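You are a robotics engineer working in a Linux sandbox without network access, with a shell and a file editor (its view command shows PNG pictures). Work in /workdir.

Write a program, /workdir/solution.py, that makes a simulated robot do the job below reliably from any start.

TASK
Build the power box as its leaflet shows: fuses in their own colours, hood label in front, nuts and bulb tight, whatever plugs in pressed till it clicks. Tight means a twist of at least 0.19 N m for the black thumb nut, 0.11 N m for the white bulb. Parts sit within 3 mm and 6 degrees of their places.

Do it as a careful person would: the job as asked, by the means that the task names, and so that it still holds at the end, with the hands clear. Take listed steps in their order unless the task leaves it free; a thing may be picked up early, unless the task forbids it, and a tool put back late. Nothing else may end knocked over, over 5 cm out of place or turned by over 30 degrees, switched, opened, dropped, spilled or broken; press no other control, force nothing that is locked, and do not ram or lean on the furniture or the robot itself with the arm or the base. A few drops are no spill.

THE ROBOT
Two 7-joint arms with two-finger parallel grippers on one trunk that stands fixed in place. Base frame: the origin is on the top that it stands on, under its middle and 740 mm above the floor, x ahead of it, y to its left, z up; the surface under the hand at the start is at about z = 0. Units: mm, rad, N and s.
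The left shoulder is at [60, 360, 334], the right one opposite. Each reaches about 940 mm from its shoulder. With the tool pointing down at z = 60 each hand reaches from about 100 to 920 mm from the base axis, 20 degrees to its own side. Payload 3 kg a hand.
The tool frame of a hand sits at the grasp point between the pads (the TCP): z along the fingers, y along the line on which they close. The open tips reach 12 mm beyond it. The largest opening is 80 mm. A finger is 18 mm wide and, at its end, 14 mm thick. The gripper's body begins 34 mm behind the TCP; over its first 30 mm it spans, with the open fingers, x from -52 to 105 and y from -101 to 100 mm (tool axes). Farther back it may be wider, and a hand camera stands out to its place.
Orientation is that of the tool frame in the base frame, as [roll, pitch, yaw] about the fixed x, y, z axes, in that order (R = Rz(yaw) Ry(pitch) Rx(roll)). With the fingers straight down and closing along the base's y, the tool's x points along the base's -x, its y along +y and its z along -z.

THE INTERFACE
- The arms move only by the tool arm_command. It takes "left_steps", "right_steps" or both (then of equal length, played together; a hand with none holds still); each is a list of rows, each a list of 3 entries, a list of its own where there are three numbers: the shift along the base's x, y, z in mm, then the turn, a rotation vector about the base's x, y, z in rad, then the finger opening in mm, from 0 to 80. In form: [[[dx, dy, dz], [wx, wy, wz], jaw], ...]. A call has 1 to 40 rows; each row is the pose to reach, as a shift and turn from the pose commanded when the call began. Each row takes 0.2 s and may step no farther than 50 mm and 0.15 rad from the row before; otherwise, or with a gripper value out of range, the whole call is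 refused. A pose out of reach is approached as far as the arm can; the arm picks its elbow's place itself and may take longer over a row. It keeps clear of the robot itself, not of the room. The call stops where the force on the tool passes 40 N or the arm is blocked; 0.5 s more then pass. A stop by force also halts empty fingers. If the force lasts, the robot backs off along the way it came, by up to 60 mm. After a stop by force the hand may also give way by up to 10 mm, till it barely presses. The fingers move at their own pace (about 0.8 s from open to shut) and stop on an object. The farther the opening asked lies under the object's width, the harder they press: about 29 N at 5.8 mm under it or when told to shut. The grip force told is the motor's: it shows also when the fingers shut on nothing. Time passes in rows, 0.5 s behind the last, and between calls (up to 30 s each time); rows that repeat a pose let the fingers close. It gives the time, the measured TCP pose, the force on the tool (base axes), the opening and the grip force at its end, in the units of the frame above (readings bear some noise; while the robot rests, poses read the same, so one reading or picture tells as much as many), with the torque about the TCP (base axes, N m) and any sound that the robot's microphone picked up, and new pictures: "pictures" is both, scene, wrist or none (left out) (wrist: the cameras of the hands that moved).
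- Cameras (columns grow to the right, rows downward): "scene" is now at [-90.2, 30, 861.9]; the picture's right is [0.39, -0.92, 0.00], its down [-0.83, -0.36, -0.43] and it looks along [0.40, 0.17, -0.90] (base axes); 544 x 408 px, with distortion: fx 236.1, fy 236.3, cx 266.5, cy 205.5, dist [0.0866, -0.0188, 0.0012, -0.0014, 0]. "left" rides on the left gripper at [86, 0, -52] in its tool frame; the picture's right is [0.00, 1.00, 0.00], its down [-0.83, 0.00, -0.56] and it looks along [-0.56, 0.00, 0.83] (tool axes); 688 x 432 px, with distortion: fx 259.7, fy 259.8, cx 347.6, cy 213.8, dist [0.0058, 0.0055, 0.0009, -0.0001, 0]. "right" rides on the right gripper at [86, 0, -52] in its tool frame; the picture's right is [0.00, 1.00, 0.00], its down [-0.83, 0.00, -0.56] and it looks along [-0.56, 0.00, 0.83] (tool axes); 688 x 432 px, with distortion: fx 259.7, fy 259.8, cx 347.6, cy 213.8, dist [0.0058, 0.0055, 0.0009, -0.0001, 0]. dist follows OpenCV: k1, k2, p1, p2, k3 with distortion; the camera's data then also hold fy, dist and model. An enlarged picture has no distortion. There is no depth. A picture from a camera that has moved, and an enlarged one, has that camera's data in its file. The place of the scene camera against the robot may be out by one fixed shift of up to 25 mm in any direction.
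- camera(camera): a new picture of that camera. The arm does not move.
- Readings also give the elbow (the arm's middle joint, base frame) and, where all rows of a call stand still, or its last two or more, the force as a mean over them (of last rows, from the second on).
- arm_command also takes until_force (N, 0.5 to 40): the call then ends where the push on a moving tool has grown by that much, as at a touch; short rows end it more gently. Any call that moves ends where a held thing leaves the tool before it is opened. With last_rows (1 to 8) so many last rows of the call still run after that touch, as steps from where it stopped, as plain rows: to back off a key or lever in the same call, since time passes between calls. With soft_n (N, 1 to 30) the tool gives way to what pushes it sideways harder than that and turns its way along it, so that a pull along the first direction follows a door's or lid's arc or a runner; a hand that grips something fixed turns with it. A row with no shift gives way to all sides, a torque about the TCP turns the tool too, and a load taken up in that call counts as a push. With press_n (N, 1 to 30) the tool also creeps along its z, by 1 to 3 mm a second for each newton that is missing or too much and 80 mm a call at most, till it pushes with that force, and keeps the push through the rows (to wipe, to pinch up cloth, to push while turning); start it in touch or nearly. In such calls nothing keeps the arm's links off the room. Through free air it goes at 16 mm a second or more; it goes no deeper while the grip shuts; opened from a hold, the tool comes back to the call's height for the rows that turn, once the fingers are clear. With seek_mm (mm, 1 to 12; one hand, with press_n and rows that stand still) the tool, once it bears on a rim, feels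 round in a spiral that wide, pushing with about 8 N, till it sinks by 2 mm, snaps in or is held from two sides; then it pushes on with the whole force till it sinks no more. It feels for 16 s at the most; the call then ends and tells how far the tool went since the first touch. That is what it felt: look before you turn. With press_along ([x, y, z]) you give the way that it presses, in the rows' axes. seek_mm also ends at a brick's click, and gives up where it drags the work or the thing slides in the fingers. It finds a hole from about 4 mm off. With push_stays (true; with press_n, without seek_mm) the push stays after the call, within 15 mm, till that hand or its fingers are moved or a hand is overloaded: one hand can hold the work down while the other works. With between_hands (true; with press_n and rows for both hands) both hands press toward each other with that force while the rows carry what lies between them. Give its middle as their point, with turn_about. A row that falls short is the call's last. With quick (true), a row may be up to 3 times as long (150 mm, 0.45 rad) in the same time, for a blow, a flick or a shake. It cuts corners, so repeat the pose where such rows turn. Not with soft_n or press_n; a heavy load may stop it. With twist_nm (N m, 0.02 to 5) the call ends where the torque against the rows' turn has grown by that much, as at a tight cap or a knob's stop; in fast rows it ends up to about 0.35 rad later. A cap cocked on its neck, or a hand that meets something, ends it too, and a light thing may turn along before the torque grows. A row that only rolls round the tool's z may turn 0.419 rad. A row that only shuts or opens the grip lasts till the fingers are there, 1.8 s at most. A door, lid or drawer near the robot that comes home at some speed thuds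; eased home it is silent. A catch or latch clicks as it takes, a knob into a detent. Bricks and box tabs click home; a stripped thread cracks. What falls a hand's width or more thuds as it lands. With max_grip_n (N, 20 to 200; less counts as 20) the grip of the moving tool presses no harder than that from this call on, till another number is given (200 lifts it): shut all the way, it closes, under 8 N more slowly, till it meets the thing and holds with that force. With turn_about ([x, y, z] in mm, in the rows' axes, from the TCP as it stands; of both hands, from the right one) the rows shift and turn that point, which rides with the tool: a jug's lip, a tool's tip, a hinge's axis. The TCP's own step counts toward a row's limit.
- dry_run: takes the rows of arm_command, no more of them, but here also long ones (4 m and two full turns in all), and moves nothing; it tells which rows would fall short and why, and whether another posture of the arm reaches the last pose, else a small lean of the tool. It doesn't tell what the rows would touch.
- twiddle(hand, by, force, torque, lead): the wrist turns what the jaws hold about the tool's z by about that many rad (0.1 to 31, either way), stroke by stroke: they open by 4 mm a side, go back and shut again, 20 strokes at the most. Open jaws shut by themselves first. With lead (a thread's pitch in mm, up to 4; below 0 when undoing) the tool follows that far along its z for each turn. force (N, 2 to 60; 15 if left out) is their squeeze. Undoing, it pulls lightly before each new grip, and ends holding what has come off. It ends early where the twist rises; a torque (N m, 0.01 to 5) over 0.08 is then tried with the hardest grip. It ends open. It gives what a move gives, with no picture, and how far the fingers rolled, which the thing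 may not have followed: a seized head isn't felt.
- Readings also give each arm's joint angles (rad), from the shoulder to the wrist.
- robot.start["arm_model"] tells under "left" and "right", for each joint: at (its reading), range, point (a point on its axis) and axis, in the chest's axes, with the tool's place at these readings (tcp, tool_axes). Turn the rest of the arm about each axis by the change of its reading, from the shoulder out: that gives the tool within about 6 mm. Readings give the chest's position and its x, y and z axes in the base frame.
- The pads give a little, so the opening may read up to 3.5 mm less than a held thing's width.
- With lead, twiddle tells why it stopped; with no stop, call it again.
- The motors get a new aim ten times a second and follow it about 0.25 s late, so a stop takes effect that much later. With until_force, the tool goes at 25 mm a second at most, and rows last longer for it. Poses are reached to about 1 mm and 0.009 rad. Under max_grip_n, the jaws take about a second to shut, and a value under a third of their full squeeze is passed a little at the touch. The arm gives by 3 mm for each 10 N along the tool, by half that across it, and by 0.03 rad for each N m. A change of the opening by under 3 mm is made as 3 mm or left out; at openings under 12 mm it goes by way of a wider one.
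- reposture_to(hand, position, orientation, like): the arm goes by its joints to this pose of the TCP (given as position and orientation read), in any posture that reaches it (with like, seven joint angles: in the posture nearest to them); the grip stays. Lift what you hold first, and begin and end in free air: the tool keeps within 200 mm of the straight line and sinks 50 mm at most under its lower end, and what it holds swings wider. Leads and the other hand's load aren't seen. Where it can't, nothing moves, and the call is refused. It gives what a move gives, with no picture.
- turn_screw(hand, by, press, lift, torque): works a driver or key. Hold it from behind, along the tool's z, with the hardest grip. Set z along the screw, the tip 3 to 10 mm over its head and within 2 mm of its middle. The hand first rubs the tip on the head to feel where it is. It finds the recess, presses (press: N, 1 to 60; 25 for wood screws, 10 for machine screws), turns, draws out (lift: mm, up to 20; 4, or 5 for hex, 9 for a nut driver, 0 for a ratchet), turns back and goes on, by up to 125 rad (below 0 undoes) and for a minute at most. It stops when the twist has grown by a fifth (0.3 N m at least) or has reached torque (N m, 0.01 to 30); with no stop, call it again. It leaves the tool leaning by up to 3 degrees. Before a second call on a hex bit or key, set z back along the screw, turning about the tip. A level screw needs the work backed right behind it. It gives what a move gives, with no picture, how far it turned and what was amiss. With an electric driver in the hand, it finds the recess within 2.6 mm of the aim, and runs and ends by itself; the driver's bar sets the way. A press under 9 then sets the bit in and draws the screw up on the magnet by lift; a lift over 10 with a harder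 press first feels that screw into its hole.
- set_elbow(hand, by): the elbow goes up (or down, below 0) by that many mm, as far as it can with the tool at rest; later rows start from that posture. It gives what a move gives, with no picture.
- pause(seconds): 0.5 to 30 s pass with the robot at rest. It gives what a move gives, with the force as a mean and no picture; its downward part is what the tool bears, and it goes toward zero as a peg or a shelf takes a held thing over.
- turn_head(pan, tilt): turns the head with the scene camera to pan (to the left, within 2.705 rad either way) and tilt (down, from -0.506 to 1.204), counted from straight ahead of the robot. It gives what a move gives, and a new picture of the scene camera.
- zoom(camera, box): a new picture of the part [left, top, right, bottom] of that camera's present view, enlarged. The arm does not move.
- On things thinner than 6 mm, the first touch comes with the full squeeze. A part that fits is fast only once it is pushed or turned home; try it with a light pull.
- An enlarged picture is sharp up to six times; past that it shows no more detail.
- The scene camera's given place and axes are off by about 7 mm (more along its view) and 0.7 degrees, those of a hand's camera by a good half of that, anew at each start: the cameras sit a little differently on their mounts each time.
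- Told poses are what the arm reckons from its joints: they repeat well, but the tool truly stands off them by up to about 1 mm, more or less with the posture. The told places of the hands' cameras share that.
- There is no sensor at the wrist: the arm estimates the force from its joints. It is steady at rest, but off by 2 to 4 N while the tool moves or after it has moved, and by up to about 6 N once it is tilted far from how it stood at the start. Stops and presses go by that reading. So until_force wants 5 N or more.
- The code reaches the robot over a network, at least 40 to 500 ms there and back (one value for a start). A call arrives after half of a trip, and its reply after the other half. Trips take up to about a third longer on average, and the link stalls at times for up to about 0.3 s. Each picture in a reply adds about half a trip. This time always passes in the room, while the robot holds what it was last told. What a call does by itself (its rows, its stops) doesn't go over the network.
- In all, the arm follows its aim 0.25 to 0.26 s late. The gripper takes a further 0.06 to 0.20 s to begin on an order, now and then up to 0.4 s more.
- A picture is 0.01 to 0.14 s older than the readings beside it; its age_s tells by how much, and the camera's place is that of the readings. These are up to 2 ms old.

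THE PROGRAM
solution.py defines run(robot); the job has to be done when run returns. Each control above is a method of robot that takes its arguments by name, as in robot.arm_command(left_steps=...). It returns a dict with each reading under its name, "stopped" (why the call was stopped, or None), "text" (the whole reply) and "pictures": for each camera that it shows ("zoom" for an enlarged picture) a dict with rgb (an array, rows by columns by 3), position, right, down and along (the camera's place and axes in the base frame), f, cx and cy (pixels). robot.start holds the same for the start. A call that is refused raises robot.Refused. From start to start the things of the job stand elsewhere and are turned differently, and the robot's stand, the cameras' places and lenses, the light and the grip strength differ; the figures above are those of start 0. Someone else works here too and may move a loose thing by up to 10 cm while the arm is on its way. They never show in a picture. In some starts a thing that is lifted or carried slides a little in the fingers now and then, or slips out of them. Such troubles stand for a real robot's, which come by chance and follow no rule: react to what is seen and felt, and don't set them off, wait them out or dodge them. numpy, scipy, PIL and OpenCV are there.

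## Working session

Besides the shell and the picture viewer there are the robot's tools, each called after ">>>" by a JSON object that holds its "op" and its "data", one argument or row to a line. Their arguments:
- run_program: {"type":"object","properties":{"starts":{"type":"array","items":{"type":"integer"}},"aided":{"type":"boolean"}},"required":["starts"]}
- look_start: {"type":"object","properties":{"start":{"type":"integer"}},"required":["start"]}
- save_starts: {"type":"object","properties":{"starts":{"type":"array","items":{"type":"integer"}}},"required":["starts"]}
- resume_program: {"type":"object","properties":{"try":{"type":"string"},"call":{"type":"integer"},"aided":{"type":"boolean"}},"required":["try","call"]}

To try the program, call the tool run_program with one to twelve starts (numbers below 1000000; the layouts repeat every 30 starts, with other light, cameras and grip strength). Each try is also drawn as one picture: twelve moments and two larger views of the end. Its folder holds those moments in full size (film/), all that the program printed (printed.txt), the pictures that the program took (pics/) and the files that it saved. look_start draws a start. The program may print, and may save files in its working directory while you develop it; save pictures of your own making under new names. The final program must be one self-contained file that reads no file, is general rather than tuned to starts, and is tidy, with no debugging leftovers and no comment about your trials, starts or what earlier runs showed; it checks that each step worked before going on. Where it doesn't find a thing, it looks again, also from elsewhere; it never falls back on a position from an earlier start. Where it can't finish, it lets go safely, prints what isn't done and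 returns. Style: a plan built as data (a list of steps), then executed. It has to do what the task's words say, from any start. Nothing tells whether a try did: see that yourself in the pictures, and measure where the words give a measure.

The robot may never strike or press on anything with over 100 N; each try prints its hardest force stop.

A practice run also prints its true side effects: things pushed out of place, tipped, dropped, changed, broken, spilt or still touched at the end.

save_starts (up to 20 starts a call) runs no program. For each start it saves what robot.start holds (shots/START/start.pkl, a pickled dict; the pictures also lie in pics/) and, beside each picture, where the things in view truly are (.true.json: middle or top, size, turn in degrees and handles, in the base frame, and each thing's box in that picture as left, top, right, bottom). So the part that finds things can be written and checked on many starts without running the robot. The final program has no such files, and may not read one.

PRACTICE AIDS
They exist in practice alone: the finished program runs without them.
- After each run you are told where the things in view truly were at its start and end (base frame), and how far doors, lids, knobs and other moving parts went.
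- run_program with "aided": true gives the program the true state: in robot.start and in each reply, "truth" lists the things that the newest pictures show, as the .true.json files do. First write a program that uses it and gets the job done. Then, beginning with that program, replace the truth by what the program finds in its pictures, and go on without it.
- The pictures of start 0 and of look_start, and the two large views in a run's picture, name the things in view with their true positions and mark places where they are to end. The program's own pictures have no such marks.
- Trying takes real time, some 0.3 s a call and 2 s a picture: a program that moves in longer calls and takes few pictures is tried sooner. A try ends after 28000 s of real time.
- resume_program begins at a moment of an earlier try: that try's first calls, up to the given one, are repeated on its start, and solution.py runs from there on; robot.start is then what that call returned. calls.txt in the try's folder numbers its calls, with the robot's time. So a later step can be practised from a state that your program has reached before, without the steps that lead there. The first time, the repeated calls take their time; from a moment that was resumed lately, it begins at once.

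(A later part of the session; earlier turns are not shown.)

```bash
cd /workdir; cat src/90_job.py
```

```text
# ---------------------------------------------------------------------------
# Handling parts
# ---------------------------------------------------------------------------

TIPS = 11.3
DETOUR = 2.5
REST_AREAS = [(430, 0), (400, 200), (400, -200), (280, 0), (480, 400), (480, -400)]
MEETINGS = [(x, y, z) for x in (400, 490) for y in (0, 130, -130) for z in (190, 280)]
APART = 150
TUG = 10


def touching(point, yaw, pitch):
    """The tool pose in which the shut fingers, at a lean, come down on a point."""
    R = about(Z, yaw) @ about(Y, 180 + pitch)
    return Frame(point - R @ (-7 * np.sign(R[2, 0]) * bool(pitch), 0, TIPS), R)


class Handler(Lookout):
    """A lookout that takes things up, puts them down and pushes on them."""

    def reach_for(self, thing, way):
        """Brings the open fingers around a thing, steering by the camera."""
        arm, kind, hold = way.arm, thing.kind, thing.frame.inv @ way.tool
        self.go(way, HOVER)
        views = [] if thing.carrier else [self.examine(arm, thing)]
        if views and not self.room(arm, thing).fits_hand(*stacked([thing.frame @ hold]), way.jaw, 1, 0)[0]:
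            raise arm.failure(way.tool, f"there is too little room at the {kind.name}")
        for height, shift in ((HOVER, 2), (22, 1))[len(views):]:
            arm.move(Frame([*(thing.frame @ hold).p[:2], arm.tool.p[2]], (thing.frame @ hold).R))
            arm.move((thing.frame @ hold).raised(height))
            views.append(arm.look(thing.corners))
            cov = doubt((shift, shift, min(shift, thing.height_doubt)), (0.5, 0.5, 1), pivot=thing.middle - thing.frame.p)
            if kind.subtle:
                self.tell_from_twin(thing, views[-1])
            if not self.refit(thing, views, cov):
                thing.lose(thing.frame)
                raise arm.failure(way.tool, f"the {kind.name} doesn't show as it should")
        arm.close_in((thing.frame @ hold).raised(22), thing.frame @ hold)

    def take(self, thing, way):
        arm, holder = way.arm, next((other for other in self.things if other.kind is RACK and other.bears(thing)), None)
        self.reach_for(thing, way)
        hold = arm.tool
        if not arm.grasp(thing):
            thing.lose(thing.frame)
            raise arm.failure(way.tool, f"the fingers didn't get hold of the {thing.kind.name}")
        if holder and self.comes_along(arm, holder):
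            arm.move(hold)
            self.release(arm)
            arm.failures.append(hold)
            raise Jam(f"the {thing.kind.name} is stuck in the {holder.kind.name}")
        arm.move(hold.raised(HOVER))
        self.check_hold(arm, 0.5)

    def comes_along(self, arm, holder):
        """Lifts the load a little and looks whether its holder has risen with it."""
        arm.move(arm.tool.raised(TUG))
        pairs, pivot = [(holder.kind.shape, arm.look(arm.load.corners, 60))], arm.load.frame.p - holder.frame.p
        stayed, rose = (fit_edges(pairs, holder.frame.raised(rise), doubt(1, (tilt, tilt, 1), pivot=pivot), self.screens(holder))
                        for rise, tilt in ((0, 0.3), (TUG, 2)))
        return rose.support > max(0.45, stayed.support + 0.1)

    def check_hold(self, arm, shift=0.12):
        """Sees how the load sits in the fingers, in which it may have slid."""
        thing, R, pivot = arm.load, arm.tool.R, arm.tool.p - arm.load.frame.p
        spreads = (shift, 2 * shift), ((0.8, 0.4, 0.8), (1, 2, 1)), ((3, 0.6, 4), (2, 9, 2))
        return self.refit(thing, [arm.look(thing.corners)], *(doubt(*spread, R, pivot) for spread in spreads))

    def release(self, arm, carrier=None):
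        """Opens the fingers and lifts them clear."""
        arm.load.put(arm.load.frame, carrier)
        arm.let_loose()
        arm.move(arm.tool.raised(HOVER - 10))

    def way_to_leave(self, arm, frame, rise=HOVER):
        """The easiest way to bring the load to a pose as it is held now."""
        return easiest(Stop(arm.holds, frame, {arm: self.room(arm)}, rise).all_ways())

    def approaches(self, arm, tools, jaw):
        """For each tool pose that an arm can come at along its axis, by its index: the ways to it and to a little short of it."""
        near, far = (self.ways(arm, [tool @ behind(mm) for tool in tools], 0, jaw) for mm in (0, APART))
        return {i: (near[i], far[i]) for i in near if i in far and np.abs(near[i].q - far[i].q).max() < 0.9}

    def meeting(self, giver, holds, jaws):
        """Where two hands can have these holds in the air: the giver's way there, and the taker's to a little short of it."""
        a, b = (hold.R[:, 2] for hold in holds)
        across, ahead = unit(a - b), unit(np.cross(a - b, holds[0].R[:, 0] / 100 - a - b))
        R = about(Z, 180 * (giver.side == "left")) @ [ahead, across, np.cross(ahead, across)]
        frames = [Frame(place, about(Y, -lean) @ about(X, roll) @ R) @ Frame(-holds[0].p)
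                  for place in MEETINGS for lean in range(-30, 91, 30) for roll in (0, 20, -20)]
        give, take = (self.approaches(arm, [frame @ hold for frame in frames], jaw)
                      for arm, hold, jaw in zip((giver, self.other(giver)), holds, jaws))
        good = sorted(give.keys() & take.keys(), key=lambda i: sum(way.cost for way in give[i] + take[i]) + frames[i].p[2] / 100)
        return good and (give[good[0]][0], take[good[0]][1])

    def hand_over(self, give, start):
        """Passes the load to the other hand, given the ways to their meeting."""
        giver, taker, thing = give.arm, start.arm, give.arm.load
        hold = (give.tool @ thing.local).inv @ start.tool @ behind(-APART)
        self.go(give)
        if not self.check_hold(giver) or not hands_clear((giver.tool, thing.frame @ hold), (giver.opening + JAW_ROOM - 1, start.jaw - 1)):
            raise taker.failure(start.tool, f"the {thing.kind.name} had shifted in the fingers")
        self.travel(start)
        try:
            taker.move(thing.frame @ hold @ behind(30))
            view = taker.look(thing.corners)
            view.screens += [*giver.fingers(), (PALM, giver.tool)]
            self.refit(thing, [view], doubt(1.2, 0.7))
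            taker.close_in(thing.frame @ hold @ behind(30), thing.frame @ hold)
            if not taker.grasp(thing):
                raise taker.failure(taker.tool, f"the other hand didn't get hold of the {thing.kind.name}")
            giver.let_loose()
        finally:
            empty = taker if giver.load else giver
            empty.move(empty.tool @ behind(APART))
        self.check_hold(taker, 0.5)

    def pass_on(self, arm, goal):
        """Gives a load that can't go to the goal's stops to the other hand, or else puts it aside; returns the cost of the way in."""
        holds, end = arm.holds, goal(1)
        for _, i, j, leave in itertools.islice(exchanges(holds, np.zeros(1), end, self.other(arm)), 6):
            ways = self.meeting(arm, (holds.frame(i), end.holds.frame(j)), (holds.jaw[i], end.holds.jaw[j]))
            if ways:
                self.hand_over(*ways)
                return leave.cost
        self.put_aside(arm, goal)
        return 0

    def rests(self, thing):
        """Poses in which a thing could be put down on free parts of the table, each with a price."""
        kind, relief, spots = thing.kind, self.relief(thing), self.spots(70 + thing.kind.radius / 2, 25)
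        upright = [np.eye(3)]
        lying = [R for k, R in enumerate(kind.lying) if k == 0 or abs(R[2] @ thing.frame.R[2]) > 0.95 > -R[2, 2]]
        for stances, level, price in ((upright[kind.shaky:] + lying, 0, 0), (upright, 3, 20), ([thing.frame.R], 7, 30)):
            turns = [about(Z, yaw) @ R for R in stances for yaw in range(0, 360, 30) if R[2, 2] != 1 or yaw < 360 / kind.symmetry]
            for middle, R in itertools.product(REST_AREAS, turns):
                skins = kind.resting(0, 0, R)(kind.skin[::3]) + np.c_[spots, np.zeros(len(spots))][:, None]
                free = np.array([~relief.heights(skins, margin).any(1) for margin in (16, 40, 62, 110)])
                merit = np.where(free[0], free.sum(0) - np.linalg.norm(spots - middle, axis=1) / 70, -np.inf)
                if np.isfinite(merit.max()):
                    yield kind.resting(*spots[merit.argmax()], R, level), price

    def set_down(self, way):
        """Puts the load on the table, where the way ends."""
        arm, thing = way.arm, way.arm.load
        rest = way.tool @ thing.local
        self.go(way, HOVER)
        sure = self.check_hold(arm)
        goal = rest @ thing.local.inv if sure and thing.kind.alike(way.tool @ thing.local, rest, 5, 5) else way.tool
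        arm.feel(goal.raised(-3 - thing.kind.lowest(rest)), 3)
        if arm.tool.p[2] > goal.p[2] + 6:
            self.fixtures.append(Kind("obstacle", [block(*thing.middle[:2], 70, 70, 0, arm.tool.p[2] - goal.p[2], None)], None))
            arm.move(goal.raised(HOVER))
            raise Setback(f"something is in the way of the {thing.kind.name}")
        self.release(arm)
        thing.put(thing.kind.resting(*thing.middle[:2], rest.R))
        if not self.refit(thing, [arm.look(thing.corners, 20)], doubt((3, 3, 0.7), (1, 1, 3))):
            thing.lose(thing.frame)

    def put_aside(self, arm, goal=None):
        """Puts the load on the table, if possible so that it can be carried on to the goal's stops from there."""
        thing, rooms, best = arm.load, self.rooms(arm.load), (np.inf, None)
        for count, (rest, price) in enumerate(self.rests(thing)):
            way = price < best[0] and self.way_to_leave(arm, rest)
            if way and way.cost + price < best[0]:
                onward = best_transfer(stops(thing.kind, rest, rooms), goal, best[0] - way.cost).cost if goal and not price else 0
                best = min(best, (way.cost + price + min(onward, 15), way), key=lambda option: option[0])
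            if best[0] < 4 + count / 3:
                break
        if best[1] is None:
            raise Setback(f"there is no place to put the {thing.kind.name} down")
        self.set_down(best[1])

    def shift(self, thing, transfer, goal=None):
        """Carries a thing to another place on the table."""
        arm, rest = transfer.take.arm, transfer.leave.tool @ transfer.take.tool.inv @ thing.frame
        self.take(thing, transfer.take)
        way = self.way_to_leave(arm, rest)
        self.set_down(way) if way else self.put_aside(arm, goal)

    def detour(self, thing, start, goal, bound):
        """The first half of the cheapest way to the goal by a place on the table, at the cost of the whole.

        A place well toward the table's middle, where both hands can get at the thing, will do without a known way on."""
        rooms, best = self.rooms(thing), Transfer()
        for count, rest in enumerate(rest for rest, price in self.rests(thing) if not price):
            between, limit = stops(thing.kind, rest, rooms), min(bound, best.cost) - DETOUR
            first = best_transfer(start, between, limit)
            if first.take:
                gain = np.linalg.norm(thing.middle[:2] - REST_AREAS[0]) - np.linalg.norm(rest.p[:2] - REST_AREAS[0])
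                cost = first.cost + min(best_transfer(between, goal, limit - first.cost).cost, 40 if gain > 120 else np.inf) + DETOUR
                best = cheapest(best, Transfer(cost, first.take, first.leave))
            if min(bound, best.cost) < 8 + count / 2:
                break
        return best

    def way_to_touch(self, thing):
        """The easiest way to come down on the middle of a thing's top, or on the side of it that is toward the hand."""
        skin = thing.frame(thing.kind.skin) - thing.top
        crown, tools, prices = skin[skin[:, 2] > skin[:, 2].max() - 3] * (1, 1, 0), [], []
        for yaw, pitch, share in itertools.product(range(0, 360, 15), (0, 20, -20, 40, -40, 55, -55), (0, 0.8)):
            tool = touching(thing.top, yaw, pitch)
            tools.append(tool.shifted(share * crown[(crown @ tool.R[:, 2]).argmin()]))
            prices.append(abs(pitch) / 10 + 4 * share)
        return easiest([way for arm in self.arms for way in self.ways(arm, tools, prices, 0, thing, HOVER).values()])

    def touch(self, thing):
        """Brings the shut fingers down on top of a thing; returns their arm."""
        way = self.way_to_touch(thing)
        if way is None:
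            self.clear_around(thing)
            thing.lose(thing.frame)
            raise Setback(f"the {thing.kind.name} is out of reach")
        arm, planned = way.arm, thing.top
        self.go(way, HOVER)
        if not thing.carrier:
            self.examine(arm, thing)
        self.refit(thing, [arm.look(thing.corners)], doubt(1.5, 1))
        goal = way.tool.shifted(thing.top - planned)
        arm.move(goal.raised(12))
        arm.feel(goal.raised(-6), 3)
        return arm

    def free(self, thing):
        """Slides a thing that the fingers can't get around to where there is more room."""
        arm, rooms = self.touch(thing), self.rooms(thing)
        room, skin, shares = rooms[arm], thing.frame(thing.kind.skin), np.linspace(0.15, 1, 7)[:, None]
        shifts = [length * about(Z, bearing)[:, 0] for length in (30, 55) for bearing in range(0, 360, 30)]
        shifts = [shift for shift in shifts if room.over(skin + (shares * shift)[:, None], 1.5, -3).all()
                  and np.isfinite(room.crowding(arm.tool.p + shares * shift, np.tile(arm.tool.R, (7, 1, 1)), 0)).all()]
        if shifts:
            shifts.sort(key=lambda shift: np.linalg.norm((thing.middle + shift)[:2] - REST_AREAS[0]))
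            shift = min(shifts, key=lambda shift: crampedness(thing.kind, thing.frame.shifted(shift), rooms))
            arm.press(6, rows=2)
            arm.press(6, shift[:2], rows=14)
            thing.put(thing.frame.shifted(shift))
        else:
            arm.failures += [arm.tool] * 2
        arm.move(arm.tool.raised(HOVER))
        self.examine(arm, thing)
        if not shifts:
            self.clear_around(thing)

    def clear_around(self, thing):
        """Takes away a loose part that keeps the hands from a thing, if there is one."""
        cramped = crampedness(thing.kind, thing.frame, self.rooms(thing))
        for other in self.apart_from(thing):
            if (other.kind.grips and not other.carrier and other.is_near(thing, 60)
                    and crampedness(thing.kind, thing.frame, self.rooms(thing, other)) + 3 < cramped):
                rooms, reach = self.rooms(other), thing.kind.radius + other.kind.radius + 30
                rests = [rest for rest, price in self.rests(other) if not price and np.linalg.norm(rest.p - thing.middle) > reach]
                start = stops(other.kind, other.frame, rooms)
                for rest in sorted(rests, key=lambda rest: np.linalg.norm(rest.p - other.frame.p))[:20]:
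                    transfer = best_transfer(start, stops(other.kind, rest, rooms), 15)
                    if transfer.take:
                        return self.shift(other, transfer)


# ---------------------------------------------------------------------------
# The job
# ---------------------------------------------------------------------------

@dataclass(frozen=True)
class Step:
    """One part goes into its seat in the host's frame; `mouth` mm above the seat it meets the rim.

    It may have to click home, or be screwed down a thread of some `pitch` with the pads `squeeze` mm under its width.
    One that `covers` its host hides it from the camera on the way."""
    name: str
    part: Kind
    host: Kind
    seat: Frame
    mouth: float
    clicks: bool = False
    pitch: float = 0
    squeeze: float = 0
    covers: bool = False

    @property
    def rise(self):
        """How far above its seat the part is clear of the host."""
        return max(HOVER, self.host.shape.corners[:, 2].max() + 15 - self.seat.p[2])


PLAN = [
    *(Step(f"cell {k + 1} into its well", CELL, CHASSIS, flat(x, y, 14), 18) for k, (x, y) in enumerate(WELLS)),
    Step("red fuse into the red holder", RED_FUSE, CHASSIS, flat(78, -42, 18), 12, clicks=True),
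    Step("blue fuse into the blue holder", BLUE_FUSE, CHASSIS, flat(78, 42, 18), 12, clicks=True),
    Step("relay into its socket", RELAY, CHASSIS, flat(78, 0, 18), 12, clicks=True),
    Step("charger board into its slot", BOARD, CHASSIS, flat(119.1, 0, 14), 16, clicks=True),
    Step("contact plate over the studs", PLATE, CHASSIS, flat(-40, 0, 82), 18.5),
    *(Step(f"thumb nut {k + 1} onto its stud", NUT, CHASSIS, flat(x, 0, 88), 12.5, pitch=1, squeeze=10)
      for k, x in enumerate(STUDS)),
    Step("hood on, label in front", HOOD, CHASSIS, flat(0, 0, 14), 8, clicks=True, covers=True),
    Step("plug into MAIN", PLUG, HOOD, flat(92, 0, 107), 14.5, clicks=True),
    Step("bulb into LAMP", BULB, HOOD, flat(-92, 0, 108), 16.5, pitch=3, squeeze=4.5)]

PUSHES = (16, 24, 30, 30)
TIGHT = 0.22  # N m: more than either thread needs, as the wrist's reading is noisy
MOVES_PER_STEP = 40


class Builder(Handler):
    """Carries out steps, each move chosen from how things stand; `expected` is what the next way in should cost."""

    def __init__(self, robot):
        super().__init__(robot)
        self.built, self.clicked, self.expected = [], [], 0

    def seat(self, step):
        return self.first(step.host).frame @ step.seat

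    def goal(self, step, thing):
        return stops(step.part, self.seat(step), self.rooms(thing), step.rise)

    def sits(self, step, thing, proud=0):
        """Whether a thing is in the step's seat, or at most `proud` mm straight above it."""
        seat = self.seat(step)
        return step.part.alike(seat.raised(np.clip((thing.frame.p - seat.p)[2], 0, proud)), thing.frame, 2.8, 6)

    def carry_out(self, step):
        """Works at a step until it is done; tells whether it is."""
        moves = 0
        while moves < MOVES_PER_STEP:
            try:
                if self.advance(step):
                    return True
                moves += 1
            except Setback as setback:
                print(f"{step.name}: {setback}")
                moves += setback.toll
        return False

    def advance(self, step):
        """Makes the next move toward a step; tells whether that has finished it."""
        if not self.things:
            self.survey()
        host = self.first(step.host)
        spare = [thing for thing in self.things if thing.kind is step.part and thing not in self.built]
        for thing in self.things:
            if thing.lost and (thing in (host, *spare) or not thing.searches):
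                self.find_again(step, thing)
        thing = next((thing for thing in spare if thing.carrier), None)
        if thing is None:
            self.fetch(step, list(filter(host.is_under, spare)) or spare)
        elif thing.carrier is host:
            self.finish(step, thing)
        else:
            self.deliver(step, thing)
        return thing in self.built

    def find_again(self, step, thing):
        """Looks for a lost thing; a part that was lost over its seat may have dropped into it."""
        host, seat, is_part = self.first(step.host), self.seat(step), thing.kind is step.part
        arm = is_part and np.linalg.norm((thing.middle - seat.p)[:2]) < 40 and self.overlook(seat.p[:2], seat.p[2] + 230, [])
        if arm and not self.is_vacant(arm, step):
            thing.put(self.seat(step).raised(step.mouth / 4))
            with suppress(Setback):
                self.examine(arm, thing)
        if thing.lost:
            self.relocate(thing)
        if is_part and self.sits(step, thing, step.mouth - 2):
            thing.put(thing.frame, host)

    def is_vacant(self, arm, step):
        """Looks whether those edges of the host show that a part in the step's seat would hide."""
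        host, view = self.first(step.host), arm.look(self.seat(step)(step.part.shape.corners), 50)
        self.refit(host, [view], doubt((3, 3, 1), (0.3, 0.3, 1.4)))
        bare, covered = (fit_edges([(host.kind.shape, view)], host.frame, doubt(0.2, 0.05), self.screens(host) + part)
                         for part in ([], [(step.part.shape, self.seat(step))]))
        return bare.support * bare.shown - covered.support * covered.shown > 0.55 * max(bare.shown - covered.shown, 3)

    def fetch(self, step, spare):
        """Takes up the handiest spare part; one that can't go straight to its seat is put down where it can."""
        options, bound = [], np.inf
        for thing in sorted(spare, key=lambda thing: np.linalg.norm(thing.middle - self.seat(step).p)):
            ends = stops(step.part, thing.frame, self.rooms(thing)), self.goal(step, thing)
            options.append((best_transfer(*ends, bound), thing, ends))
            bound = min(bound, options[-1][0].cost)
            if bound < 3:
                break
        direct, thing, ends = min(options, key=lambda option: option[0].cost)
        around = self.detour(thing, *ends, direct.cost) if direct.cost > 10 else Transfer()
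        across = best_exchange(ends[0](1), ends[1](1)) if min(direct.cost, around.cost) > 16 else Transfer()
        plan, self.expected = cheapest(direct, around, across), 10
        nudge = plan.take and plan.take.cost > 10 and self.way_to_touch(thing)
        if plan.take is None or nudge and nudge.cost + 10 < plan.take.cost:
            self.free(thing)
        elif plan is around:
            self.shift(thing, plan, ends[1])
        elif plan is across:
            self.take(thing, plan.take)
            self.expected = self.pass_on(plan.take.arm, ends[1])
        else:
            self.expected = plan.leave.cost
            if step.covers:
                self.go(plan.leave, HOVER)
                self.check_host(plan.leave.arm, self.first(step.host))
            self.take(thing, plan.take)

    def check_host(self, arm, host):
        spreads = ((2, 2, 1), (0.3, 0.3, 0.7)), ((12, 12, 1.5), (0.3, 0.3, 5))
        if not self.refit(host, [arm.look(host.corners)], *(doubt(*spread) for spread in spreads)):
            host.lose(host.frame)
            raise arm.failure(arm.tool, f"the {host.kind.name} isn't where it was")

    def deliver(self, step, thing):
        """Brings the part in the hand into its seat, and presses it home unless it is to be screwed."""
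        arm, host = thing.carrier, self.first(step.host)
        way = self.way_to_leave(arm, self.seat(step), step.rise)
        if way is None or way.cost > self.expected + 15:
            self.expected = self.pass_on(arm, self.goal(step, thing))
            return
        seat = host.frame.inv @ way.tool @ thing.local
        self.go(way, step.rise)
        if not self.check_hold(arm):
            self.put_aside(arm, self.goal(step, thing))
            raise Setback(f"the {step.part.name} had shifted in the fingers")
        if not step.covers:
            self.check_host(arm, host)
        tool = host.frame @ seat @ thing.local.inv
        if not (tool.is_near(way.tool, 15, 6) and self.room(arm).fits_hand(*stacked([tool]), way.jaw, 1, 0)[0]):
            raise Setback("the way in isn't as planned")
        arm.clicked = False
        if not self.enter(step, arm, host, seat):
            arm.failures.append(way.tool)
            self.put_aside(arm, self.goal(step, thing))
            if step.part.subtle and not thing.lost:
                thing.put(step.part.twin_of(thing.frame))
            raise Setback(f"the {step.part.name} didn't go in")
        if not step.pitch:
            self.push_home(step, arm, thing, host.frame @ seat @ thing.local.inv)
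        self.release(arm, host)
        self.inspect(step, arm, thing)

    def enter(self, step, arm, host, seat):
        """Lowers the load past the rim of its seat, feeling for the way in if need be; tells whether it is in."""
        def above(height):
            return (host.frame @ seat).raised(height) @ arm.load.local.inv

        def is_under(height):
            return arm.tool.p[2] < above(height).p[2]

        arm.move(above(step.rise))
        for seek in (0, 3, 5):
            if arm.feel(above(step.mouth + 3), 10, 8) and not is_under(step.mouth + 5):
                break
            if not step.covers:
                place = host.frame @ seat
                self.refit(host, [arm.look(place(step.part.shape.corners))],
                           doubt((1, 1, 0.5), (0.2, 0.2, 0.3), pivot=place.p - host.frame.p))
            arm.settle(above(step.mouth + 2.5))
            arm.feel(above(-2))
            if seek and not is_under(step.mouth - 2):
                arm.press(10, seek_mm=seek)
            if is_under(step.mouth - 2):
                return True
            arm.move(arm.tool.raised(5))
            self.check_hold(arm)
        return False

    def push_home(self, step, arm, thing, over):
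        """Pushes down, harder and harder until the click if there is one, keeping the tool over a pose."""
        for force in PUSHES if step.clicks else (8,):
            if not arm.clicked and (step.clicks or arm.tool.p[2] > over.p[2] + 2.5):
                arm.press(force, np.clip(over.p - arm.tool.p, -1, 1)[:2])
        if arm.clicked:
            self.clicked.append(thing)

    def inspect(self, step, arm, thing):
        """Looks whether a part that the fingers have just left is in its seat, or at least on the way in."""
        host = self.first(step.host)
        if thing in self.clicked:
            return thing.put(step.part.nearest(self.seat(step), thing.frame), host)
        self.refit(host, [arm.look(host.corners)], doubt((1.5, 1.5, 0.5), (0.2, 0.2, 0.6)))
        if not self.refit(thing, [arm.look(thing.corners)], doubt(0.7, 0.7), doubt(2.5, 3)):
            thing.lose(thing.frame)
        elif not self.sits(step, thing, step.mouth - 2):
            thing.put(thing.frame)

    def finish(self, step, thing):
        """Screws a part down or pushes it home where that is still to do, and makes sure that it sits."""
        tight = step.pitch and self.screw(step, thing)
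        if tight and not thing.lost:
            thing.put(self.seat(step).raised((thing.frame.p - self.seat(step).p)[2]), self.first(step.host))
        if not step.pitch and thing not in self.clicked and (step.clicks or not self.sits(step, thing)):
            arm = self.touch(thing)
            arm.clicked = False
            self.push_home(step, arm, thing, arm.tool.raised(-step.mouth))
            arm.move(arm.tool.raised(HOVER))
            self.inspect(step, arm, thing)
        if thing.lost or not self.sits(step, thing):
            if not step.pitch:
                thing.local, thing.carrier = thing.frame, None
            raise Setback(f"the {step.part.name} doesn't sit as it should")
        if step.pitch and not tight:
            raise Setback(f"the {step.part.name} didn't get tight")
        thing.put(step.part.nearest(self.seat(step), thing.frame), thing.carrier)
        self.built.append(thing)

    def screw(self, step, thing):
        """Turns a part down its thread from straight above, stroke by stroke; tells whether it got tight."""
        seat, rooms = self.seat(step), self.rooms(thing)
        ways = Stop(step.part.holds[0], Frame((*thing.middle[:2], seat.p[2] + 3), seat.R), rooms).all_ways()
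        cost, stroke, way = min((sweep(way, rooms[way.arm]) for way in ways), key=lambda option: option[0], default=(np.inf, 0, None))
        if not np.isfinite(cost):
            raise Setback(f"there is no room to turn the {step.part.name}")
        self.reach_for(thing, way)
        arm, grip, start = way.arm, way.jaw - JAW_ROOM - step.squeeze, way.arm.tool
        idle, tight, failures = [], False, len(arm.failures)
        for _ in range(int(2 * np.pi * ((thing.frame.p - seat.p)[2] / step.pitch + 4) / stroke)):
            idle.append(arm.twist)
            resisted = arm.roll(stroke, grip, twist_nm=TIGHT + 0.03) or arm.twist - np.mean(idle) > TIGHT - 0.05
            arm.roll_back(start, way.jaw)
            if resisted:
                twists = sorted((arm.roll(0.1, grip), arm.twist)[1] for _ in range(6))
                arm.roll_back(start, way.jaw)
                tight = np.mean(twists[3:]) - np.mean([*idle, arm.twist]) > TIGHT
            if tight or len(arm.failures) > failures:
                break
        arm.move(arm.tool.raised(HOVER))
        if tight:
            thing.put(thing.frame.raised((seat.p - thing.frame.p)[2]), thing.carrier)
        self.inspect(step, arm, thing)
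        return tight

    def let_go(self):
        """Leaves both hands empty and clear of everything."""
        for arm, _ in itertools.product(self.arms, range(3)):
            try:
                if arm.load:
                    self.put_aside(arm)
            except Setback as setback:
                print(f"letting go: {setback}")
        for arm in self.arms:
            if not arm.parked and not arm.load:
                arm.glide(arm.tool.raised(HOVER))


def sweep(way, room):
    """The cost and the angle of the best clockwise stroke from a way's pose, and that way."""
    chain, angles = way.arm.chain, np.radians(np.arange(15, 166, 15))
    q = way.q + np.outer(angles, np.eye(7)[6]) * (chain.forward(way.q[None])[3][0, 6] @ way.tool.R[:, 2])
    tools = [way.tool @ Frame(R=turn(angle * Z)) for angle in angles]
    costs = room.crowding(*stacked(tools), way.jaw) + [way.arm.reluctance(tool) for tool in tools]
    costs = np.maximum.accumulate(np.where(chain.margin(q) > 0.08, costs + chain.strain(q)[0], np.inf)) + 8 / angles
    return way.effort + costs[2:].min(), angles[2:][costs[2:].argmin()], way


def run(robot):
    builder, todo = Builder(robot), list(PLAN)
    try:
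        while todo and builder.carry_out(todo[0]):
            print(f"done: {todo.pop(0).name}")
    finally:
        builder.let_go()
        for step in todo:
            print(f"NOT DONE: {step.name}")
```

```bash
cd /workdir; ps aux | grep tsim | head; cat dev/o1.txt; cat dev/ed.py; cat dev/build.sh; cat dev/go.sh dev/gox.sh; cat src/60_room.py
```

```text
agent    16821  0.0  0.0   7696  3224 ?        S    01:18   0:00 timeout 560 python tsim.py 8 0 1 2 3 4 5 6 7 8 9 10 11 12 13 14
agent    16905  0.0  0.0   4320  2668 ?        S    01:19   0:00 grep tsim
0 38s 8.0:fftdtdt 8.1:t
def sub(path, old, new, count=1):
    import glob
    path=glob.glob(f'/workdir/src/{path}*')[0] if path[0].isdigit() else path
    s=open(path).read(); assert old in s, (path, old); open(path,'w').write(s.replace(old,new,count))
def between(path, a, b, new):
    import glob
    path=glob.glob(f'/workdir/src/{path}*')[0] if path[0].isdigit() else path
    s=open(path).read(); i=s.index(a); j=s.index(b,i) if b else len(s); open(path,'w').write(s[:i]+new+s[j:])
#!/bin/bash
cat /workdir/src/*.py > /workdir/solution.py && python -m pyflakes /workdir/solution.py 2>/dev/null; python -c "import ast;ast.parse(open('/workdir/solution.py').read())" && wc /workdir/solution.py
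#!/bin/bash
# go.sh [state file] [stop] : snapshots src+dev and writes the dev solution.py
S=/workdir/snap/$(date +%H%M%S); mkdir -p $S/dev $S/src; cp /workdir/src/*.py $S/src; cp /workdir/dev/{core,harness,tr,mont}.py $S/dev
if [ -z "$1" -o "$1" = - ]; then B="whole(robot,${2:-16})"; else B="resume(robot,'/workdir/$1',${2:-16})"; fi
cat > /workdir/solution.py <<F
import sys; sys.path.insert(0,'$S/dev')
from harness import *
def run(robot): $B
F
#!/bin/bash
# gox.sh 'expression' : snapshots src+dev and writes a dev solution.py that runs the expression
S=/workdir/snap/$(date +%H%M%S); mkdir -p $S/dev $S/src; cp /workdir/src/*.py $S/src; cp /workdir/dev/{core,harness,tr,mont}.py $S/dev
cat > /workdir/solution.py <<F
import sys; sys.path.insert(0,'$S/dev')
from harness import *
def run(robot): $1
F


# ---------------------------------------------------------------------------
# Keeping clear
# ---------------------------------------------------------------------------

OPEN = 20  # The berth from its own body that the robot's planner asks for.
STEPS = 30 * unit([step for step in itertools.product((0, -1, 1), (0, -1, 1), (1, 0)) if any(step)])


def finger_skin(opening):
    return np.vstack([f(FINGER_SKIN) for f in finger_frames(opening)])


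class Relief:
    """Things as maps of their heights."""

    CORNER, SIZE = np.array([-400, -1000]), (2000, 1400)

    def __init__(self, items):
        self.maps, self.outlines = {}, []
        for kind, frame in items:
            for solid in (s for s in kind.solids if not s.mark):
                rings = frame(solid.rings)
                for layer in zip(rings[:-1], rings[1:]):
                    points = np.vstack(layer)
                    hull = cv2.convexHull(np.round((points[:, :2] - self.CORNER) * 16).astype(np.int32))
                    self.outlines.append((10 * points[:, 2].max(), hull))
        self.outlines.sort(key=lambda outline: outline[0])

    def heights(self, points, margin):
        """The greatest height within `margin` of each point's place."""
        if margin not in self.maps:
            self.maps[margin] = grid = np.zeros(self.SIZE, np.uint16)
            for top, hull in self.outlines:
                cv2.fillConvexPoly(grid, hull, top, shift=4)
                cv2.polylines(grid, [hull], True, top, max(1, int(2 * margin - 1)), shift=4)
        cells = np.clip(points[..., :2] - self.CORNER + 0.5, 0, np.array(self.SIZE[::-1]) - 1).astype(int)
        return self.maps[margin][cells[..., 1], cells[..., 0]] / 10


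@dataclass
class Room:
    """Obstacles: the things' relief, and the robot's tall bodies as rods (end, end, radius)."""
    relief: Relief
    rods: list

    def over(self, points, beside, above):
        return (points[..., 2] - self.relief.heights(points, beside) > above).all(-1)

    def berth(self, points, radii=0):
        """For each set of balls, how far it stays from the rods."""
        gap = np.full(len(points), np.inf)
        for a, b, radius in self.rods:
            offsets, span = points - np.reshape(a, (-1, 1, 3)), np.reshape(np.subtract(b, a), (-1, 3, 1))
            along, square = (offsets @ span)[..., 0], (span * span).sum(1)
            share = np.clip(along / square, 0, 1)
            squares = np.einsum("nij,nij->ni", offsets, offsets) + share * (share * square - 2 * along)
            gap = np.minimum(gap, (np.sqrt(np.abs(squares)) - radii).min(1) - radius)
        return gap

    def hand_berth(self, places, axes):
        return self.berth(placed(HAND_BALLS[:, :3], places, axes), HAND_BALLS[:, 3])

    def arm_berth(self, chain, q):
        """How far the links stay from the rods, and from folding up; minus infinity where they come near a thing."""
        balls, folding = chain.balls(q), 120 * (chain.high[3] - 0.14 - q[:, 3])
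        return np.where(self.over(balls, 62, 62), np.minimum(self.berth(balls[:, 3:], LINK_RADII[3:]), folding), -np.inf)

    def load_berth(self, chain, q, points):
        """How far the points of a load stay from the rods and from the arm's own shoulder; rods are a little too fat for that."""
        return Room(None, self.rods + chain.rods(q)[:3]).berth(np.broadcast_to(points, (len(q), *points.shape[-2:]))) + 10

    def whole_berth(self, chain, q, load):
        tools = chain.forward(q)[:2]
        return np.minimum.reduce([self.arm_berth(chain, q), self.hand_berth(*tools), self.load_berth(chain, q, placed(load[::3], *tools))])

    def fits_load(self, places, axes, opening, load, margin):
        """Whether the hand and the points of its load keep a margin from everything."""
        return self.fits_hand(places, axes, opening, margin, margin) & self.over(placed(load, places, axes), margin, margin)

    def fits_hand(self, places, axes, opening, margin, drop=1.5):
        """Whether the fingers keep `margin` aside and `drop` above everything, and the palm somewhat more."""
        free = self.over(placed(finger_skin(opening), places, axes), margin, drop)
        free[free] = self.over(placed(PALM_SKIN, places[free], axes[free]), margin + 2, max(drop, margin + 2))
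        return free

    def crowding(self, places, axes, opening):
        """A cost for each pose of the hand: nothing with ample room, infinite where it would touch."""
        cost, tight = np.full(len(places), np.inf), tightness(self.hand_berth(places, axes))
        left = np.flatnonzero(np.isfinite(tight))
        for margin, price in ((1.5, 3.0), (4, 1.0), (9, 0.3), (16, 0.0)):
            left = left[self.fits_hand(places[left], axes[left], opening, margin)]
            cost[left] = price
        return cost + tight


def tightness(berth):
    """The cost of coming this near the robot's own body; near the limit the robot has the last word."""
    return np.interp(berth, (-8, 0, 7, 14, 30), (13, 7, 2, 0.6, 0), left=np.inf)


def postures(chain, room, places, axes, rise, load):
    """The least awkward clear posture for each tool pose, from which the tool can also rise, and its cost.

    `load` holds the points of a large part that the tool has at all these poses, if any."""
    best, cost = np.zeros((len(places), 7)), np.full(len(places), np.inf)
    todo = np.flatnonzero(np.linalg.norm(places - chain.shoulder, axis=1) < 960)
    for swings, relax, enough in (((0,), True, 0.8), ((1, -1), True, 0.8), ((1.9, -1.9), True, 2.5), ((1.5, -1.5), False, 0)):
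        if len(todo) == 0:
            break
        index = np.tile(todo, len(swings))
        q = np.vstack([chain.seeds(places[todo], axes[todo], swing) for swing in swings])
        q, good = chain.solve(places[index], axes[index], q, 45, relax)
        berth = room.arm_berth(chain, q)
        good &= chain.margin(q) > 0.08
        if rise and good.any():
            raised = places[index[good]] + rise * Z, axes[index[good]]
            above, reached = chain.solve(*raised, q[good], 12, relax=False)
            berth[good] = np.minimum.reduce([berth[good], room.arm_berth(chain, above), room.hand_berth(*raised) + 6])
            if load is not None:
                berth[good] = np.minimum(berth[good], room.load_berth(chain, above, load + rise * Z))
            good[good] = reached & (chain.margin(above) > 0.05)
        for i, posture, strain in zip(index[good], q[good], (chain.strain(q)[0] + tightness(berth))[good]):
            if strain < cost[i]:
                best[i], cost[i] = posture, strain
        todo = todo[cost[todo] > enough]
    return best, cost


def swings_clear(chain, room, start, end, opening, load):
    """Whether the arm, with the points of its load, can go straight by its joints between two postures."""
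    q = start + np.linspace(0, 1, 5 + int(np.abs(end - start).max() / 0.035))[:, None] * (end - start)
    places, axes, _, _ = chain.forward(q)
    berth = room.whole_berth(chain, q, load)
    gone = np.abs(q - start).max(1), np.abs(q - end).max(1)
    if (berth < np.minimum.reduce([np.full(len(q), OPEN), berth[0] - 2 + 30 * gone[0], berth[-1] - 2 + 30 * gone[1]])).any():
        return False
    return berth.min() > -20 and all(room.fits_load(places[some], axes[some], opening, load, margin).all()
                                     for some, margin in ((slice(None), 4), (np.minimum(*gone) > 0.12, 16)))


def mild_swings(chain, start, end):
    """Postures that cut a swing into parts in which the tool strays little from a straight line."""
    places = chain.forward(start + np.linspace(0, 1, 15)[:, None] * (end - start))[0]
    line = places[0] + np.linspace(0, 1, 15)[:, None] * (places[-1] - places[0])
    if np.linalg.norm(places - line, axis=1).max() < 140 and places[:, 2].min() > line[:, 2].min() - 30:
        return [end]
    return mild_swings(chain, start, (start + end) / 2) + mild_swings(chain, (start + end) / 2, end)


def climb(chain, room, q, opening, load):
    """The postures by which the tool gets up and into the open without turning, in short steps."""
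    def merit(places, q):
        berth = room.whole_berth(chain, q, load)
        return places[:, 2] + 3 * np.minimum(berth - OPEN, 0), berth

    tool, path = chain.pose(q), [q]
    axes, ((best,), (berth,)) = np.tile(tool.R, (len(STEPS), 1, 1)), merit(tool.p[None], q[None])
    while tool.p[2] < 450 and len(path) < 30:
        places = tool.p + STEPS
        q, good = chain.solve(places, axes, np.tile(path[-1], (len(STEPS), 1)), 8, relax=False)
        merits, berths = merit(places, q)
        good &= (chain.margin(q) > min(0.03, chain.margin(path[-1]) - 0.01)) & (berths > min(berth - 1, 12))
        for between in (places[1:], tool.p + STEPS[1:] / 2):
            good[1:] &= room.fits_load(between, axes[1:], opening, load, 4)
        k = np.where(good, merits, -np.inf).argmax()
        if not good[k] or merits[k] < best + 1:
            break
        tool, best, berth = Frame(places[k], tool.R), merits[k], berths[k]
        path.append(q[k])


def branch_pairs(chain, room, trees, opening, load):
    """Yields pairs of branches, one of each of two trees of postures, while the trees grow toward each other at random."""
    yield from list(zip(*trees))
    rng = np.random.default_rng(0)
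    for side in [0, 1] * 300:
        stem, aim = (tree[rng.integers(len(tree))] for tree in (trees[side], trees[1 - side]))
        q = stem[-1] + rng.uniform(0, 0.5) * (aim[-1] - stem[-1]) + rng.normal(0, 0.3, (1, 7))
        if (chain.margin(q) > 0.1 and room.whole_berth(chain, q, load) > OPEN + 5
                and room.fits_load(*chain.forward(q)[:2], opening, load, 30) and swings_clear(chain, room, stem[-1], q[0], opening, load)):
            trees[side].append([*stem, q[0]])
            yield (trees[side][-1], min(trees[1 - side], key=lambda branch: np.abs(branch[-1] - q).sum()))[::1 - 2 * side]


def find_route(chain, room, start, end, opening, load):
    """A route between two postures: the tool's places on the way up, postures to swing through, and places on the way down.

    Each branch that leads out from an end begins with the number of climbing steps before it."""
    def first_open(side, level):
        return min([len(paths[side]) - 1, *np.flatnonzero(is_open[side] & (places[side][:, 2] > level))])

    paths = [climb(chain, room, q, opening, load) for q in (start, end)]
    places, is_open = [chain.forward(path)[0] for path in paths], [room.whole_berth(chain, path, load) >= OPEN for path in paths]
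    steps = sorted({(first_open(0, level), first_open(1, level)) for level in range(0, 480, 30)})
    trees = [[[k, path[k]] for k in counts] for path, counts in zip(paths, zip(*steps))]
    for (i, *out), (j, *back) in branch_pairs(chain, room, trees, opening, load):
        if swings_clear(chain, room, out[-1], back[-1], opening, load):
            corners = out + back[::-1]
            for k in range(len(corners) - 2, 0, -1):
                if swings_clear(chain, room, corners[k - 1], corners[k + 1], opening, load):
                    del corners[k]
            return places[0][1:i + 1], [q for leg in zip(corners, corners[1:]) for q in mild_swings(chain, *leg)], places[1][j::-1]


# ---------------------------------------------------------------------------
# Choosing grasps
# ---------------------------------------------------------------------------

JAW_ROOM = 6
HOVER = 50
HAND_OVER = 7


def possible_holds(kind, slanted):
    """Yields (tool frame within the part's, opening, price) for the holds from above, and those at a slant if asked."""
    for rank, grip in enumerate(kind.grips):
        stations = [(0, 0, grip.height, 0, 0.0)] + [
            (pitch, roll, height, depth, 3 + abs(pitch) / 60 + abs(roll) / 40 + 0.3 * k + depth / 10)
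            for pitch in np.arange(-172.5, 181, 7.5) for roll in grip.rolls
            for k, height in enumerate(grip.slanted) for depth in grip.depths if slanted]
        for (pitch, roll, height, depth, price), flip in itertools.product(stations, (0, 180)[:1 + kind.symmetry % 2]):
            R = about(Z, grip.across + 90 + flip) @ about(Y, 180 + pitch) @ about(Z, roll)
            hold = Frame(height * Z - depth * R[:, 2], R)
            area = (kind.shape.gaps(hold(PAD + (grip.width / 2 - 1) * Y)) < 0).sum() if price else np.inf
            if area > 6 and PALM.gaps(hold.inv(kind.skin)).min() > 3 and kind.shape.gaps(hold(finger_skin(grip.width + 3))).min() > 1:
                yield hold, grip.width + JAW_ROOM, price + 1.2 * rank + 40 / area


class Holds:
    """Holds on a kind of part, each with all those that differ from it only by the part's symmetry.

    Within such a family, one hold may end a transfer that another one began."""

    def __init__(self, kind, holds):
        frames, jaws, prices = zip(*holds)
        self.kind, self.price = kind, np.array(prices)
        self.places, self.axes = stacked([spin @ hold for hold in frames for spin in kind.spins])
        self.family = np.arange(len(self.places)) // kind.symmetry
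        self.jaw = np.array(jaws)[self.family]

    def frame(self, index):
        return Frame(self.places[index], self.axes[index])


@dataclass
class Way:
    """A pose of one arm's tool, with the posture for it and the opening of the jaws."""
    cost: float
    arm: "Arm"
    tool: Frame
    q: np.ndarray
    jaw: float

    @property
    def effort(self):
        """Its cost with that of getting there."""
        return self.cost + 0.05 * np.abs(self.q - self.arm.q).max() + 0.3 * self.arm.parked


def easiest(ways):
    return min(ways, key=lambda way: way.effort, default=None)


def ways_to(arm, room, places, axes, jaws, costs, rise, load=None):
    """A way for each of the tool poses that the arm can take and rise from, by the pose's index."""
    index = np.flatnonzero(np.isfinite(costs))
    ways = {}
    for i, q, strain in zip(index, *postures(arm.chain, room, places[index], axes[index], rise, load)):
        if np.isfinite(strain):
            tool = Frame(places[i], axes[i])
            ways[i] = Way(costs[i] + strain + arm.reluctance(tool), arm, tool, q, np.broadcast_to(jaws, len(costs))[i])
    return ways


class Stop:
    """A part at one pose, and the holds that each arm can take on it there."""

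    def __init__(self, holds, frame, rooms, rise=HOVER):
        kind, frame = holds.kind, holds.kind.plain(frame)
        self.holds, self.rooms, self.rise = holds, rooms, rise
        self.places, self.axes = frame(holds.places), frame.R @ holds.axes
        self.load = frame(kind.skin[::5]) if kind.radius > 60 else None
        usable = (np.abs(self.axes[:, 2, 1]) < (0.17 if kind.symmetry == ROUND else 0.6)) & (self.axes[:, 2, 2] < -0.2)
        self.costs, self.solved = {}, {arm: {} for arm in rooms}
        for arm, room in rooms.items():
            self.costs[arm] = cost = np.full(len(usable), np.inf)
            near = usable & (np.linalg.norm(self.places - arm.chain.shoulder, axis=1) < 960)
            for jaw in np.unique(holds.jaw[near]):
                some = near & (holds.jaw == jaw)
                cost[some] = room.crowding(self.places[some], self.axes[some], jaw)
            eyes = self.places[near] + self.axes[near] @ arm.camera.p + 25 * Z
            cost[near] += ~room.over(np.linspace(frame(kind.middle), eyes, 12, axis=1)[:, 2:], 1.5, 0)
            cost += 1 + self.axes[:, 2, 2] + kind.radius / 50 * np.maximum(0, -self.axes[:, 2, 0] - 0.3)

    def family_costs(self, arm):
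        return self.costs[arm].reshape(len(self.holds.price), -1).min(1)

    def ways(self, arm, families):
        """For each of these families the ways in which the arm can take one of its holds."""
        solved, new = self.solved[arm], [f for f in families if f not in self.solved[arm]]
        costs = np.where(np.isin(self.holds.family, new), self.costs[arm], np.inf)
        solved.update({f: [] for f in new})
        for i, way in ways_to(arm, self.rooms[arm], self.places, self.axes, self.holds.jaw, costs, self.rise, self.load).items():
            solved[self.holds.family[i]].append(way)
        return [solved[f] for f in families]

    def all_ways(self):
        return [way for arm in self.rooms for ways in self.ways(arm, range(len(self.holds.price))) for way in ways]


def crampedness(kind, frame, rooms):
    """The cost of the least crowded hold on a part at a pose."""
    return min(costs.min() for costs in Stop(kind.holds[1], frame, rooms).costs.values())


def stops(kind, frame, rooms, rise=HOVER):
    """The stops at a pose by level, made when first needed: 0 with the holds from above, 1 with all holds."""
    return cache(lambda level: Stop(kind.holds[level], frame, rooms, rise))


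@dataclass
class Transfer:
    cost: float = np.inf
    take: Way = None
    leave: Way = None


def cheapest(*transfers):
    return min(transfers, key=lambda transfer: transfer.cost)


def best_transfer(starts, ends, bound=np.inf):
    """The cheapest transfer between the stops at two poses, if it costs less than the bound."""
    best = Transfer()
    for level in (0, 1):
        if level and min(best.cost, bound) < 4:
            break
        start, end = starts(level), ends(level)
        for arm in start.rooms:
            floor = start.holds.price + start.family_costs(arm) + end.family_costs(arm)
            order = np.argsort(floor)[:np.isfinite(floor).sum()]
            for families in np.split(order, range(24, len(order), 24)):
                if len(families) == 0 or floor[families[0]] > min(best.cost, bound) - 0.5:
                    break
                for f, takes, leaves in zip(families, start.ways(arm, families), end.ways(arm, families)):
                    for take, leave in itertools.product(takes, leaves):
                        cost = start.holds.price[f] + take.effort + leave.cost + 0.1 * np.abs(take.q - leave.q).max()
                        if cost < min(best.cost, bound):
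                            best = Transfer(cost, take, leave)
    return best


def hands_clear(tools, jaws):
    """Whether two hands clear each other, holding or just opened, and as either one draws back."""
    for (first, second), (jaw, other) in zip(itertools.permutations(tools), itertools.permutations(jaws)):
        relative = first.inv @ second
        points = relative(np.vstack([finger_skin(other), finger_skin(other - JAW_ROOM), PALM_SKIN]))
        for shift in (0, *(back * way for back in (12, 30, 60) for way in (Z, -relative.R[:, 2]))):
            fingers = (FINGER.gaps(f.inv(points + shift)).min() for f in finger_frames(jaw) + finger_frames(jaw - JAW_ROOM))
            if any(gap < 2.5 for gap in fingers) or PALM.gaps(points + shift).min() < 8:
                return False
    return True


def exchanges(holds, costs, end, taker):
    """Yields, the cheaper ones first, pairs of holds by which a part can be handed to an arm that leaves it at a stop.

    Each comes as its cost, the indices of the giver's and the taker's hold, and the taker's way to the stop."""
    onward = (end.holds.price + end.family_costs(taker))[end.holds.family]
    first, second = np.flatnonzero(np.isfinite(costs)), np.flatnonzero(np.isfinite(onward))
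    facing = holds.axes[first, :, 2] @ end.holds.axes[second, :, 2].T
    floor = np.where(facing < -0.17, costs[first, None] + onward[second] + 2 * (1 + facing), np.inf).ravel()
    variety = np.random.default_rng(len(taker.failures)).uniform(0, 3, floor.shape)
    for k in np.argsort(floor + variety)[:min(500, np.isfinite(floor).sum())]:
        i, j = first[k // len(second)], second[k % len(second)]
        if hands_clear((holds.frame(i), end.holds.frame(j)), (holds.jaw[i], end.holds.jaw[j])):
            leave = easiest(*end.ways(taker, [end.holds.family[j]]))
            if leave:
                yield HAND_OVER + end.holds.price[end.holds.family[j]] + leave.cost, i, j, leave


def best_exchange(start, end):
    """A cheap transfer between two stops in which the part changes hands."""
    best, holds = Transfer(), start.holds
    for giver, taker in itertools.permutations(start.rooms):
        for cost, i, _, leave in itertools.islice(exchanges(holds, holds.price[holds.family] + start.costs[giver], end, taker), 12):
            take = easiest(*start.ways(giver, [holds.family[i]]))
            if take and cost + holds.price[holds.family[i]] + take.effort < best.cost:
                best = Transfer(cost + holds.price[holds.family[i]] + take.effort, take, leave)
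    return best
```

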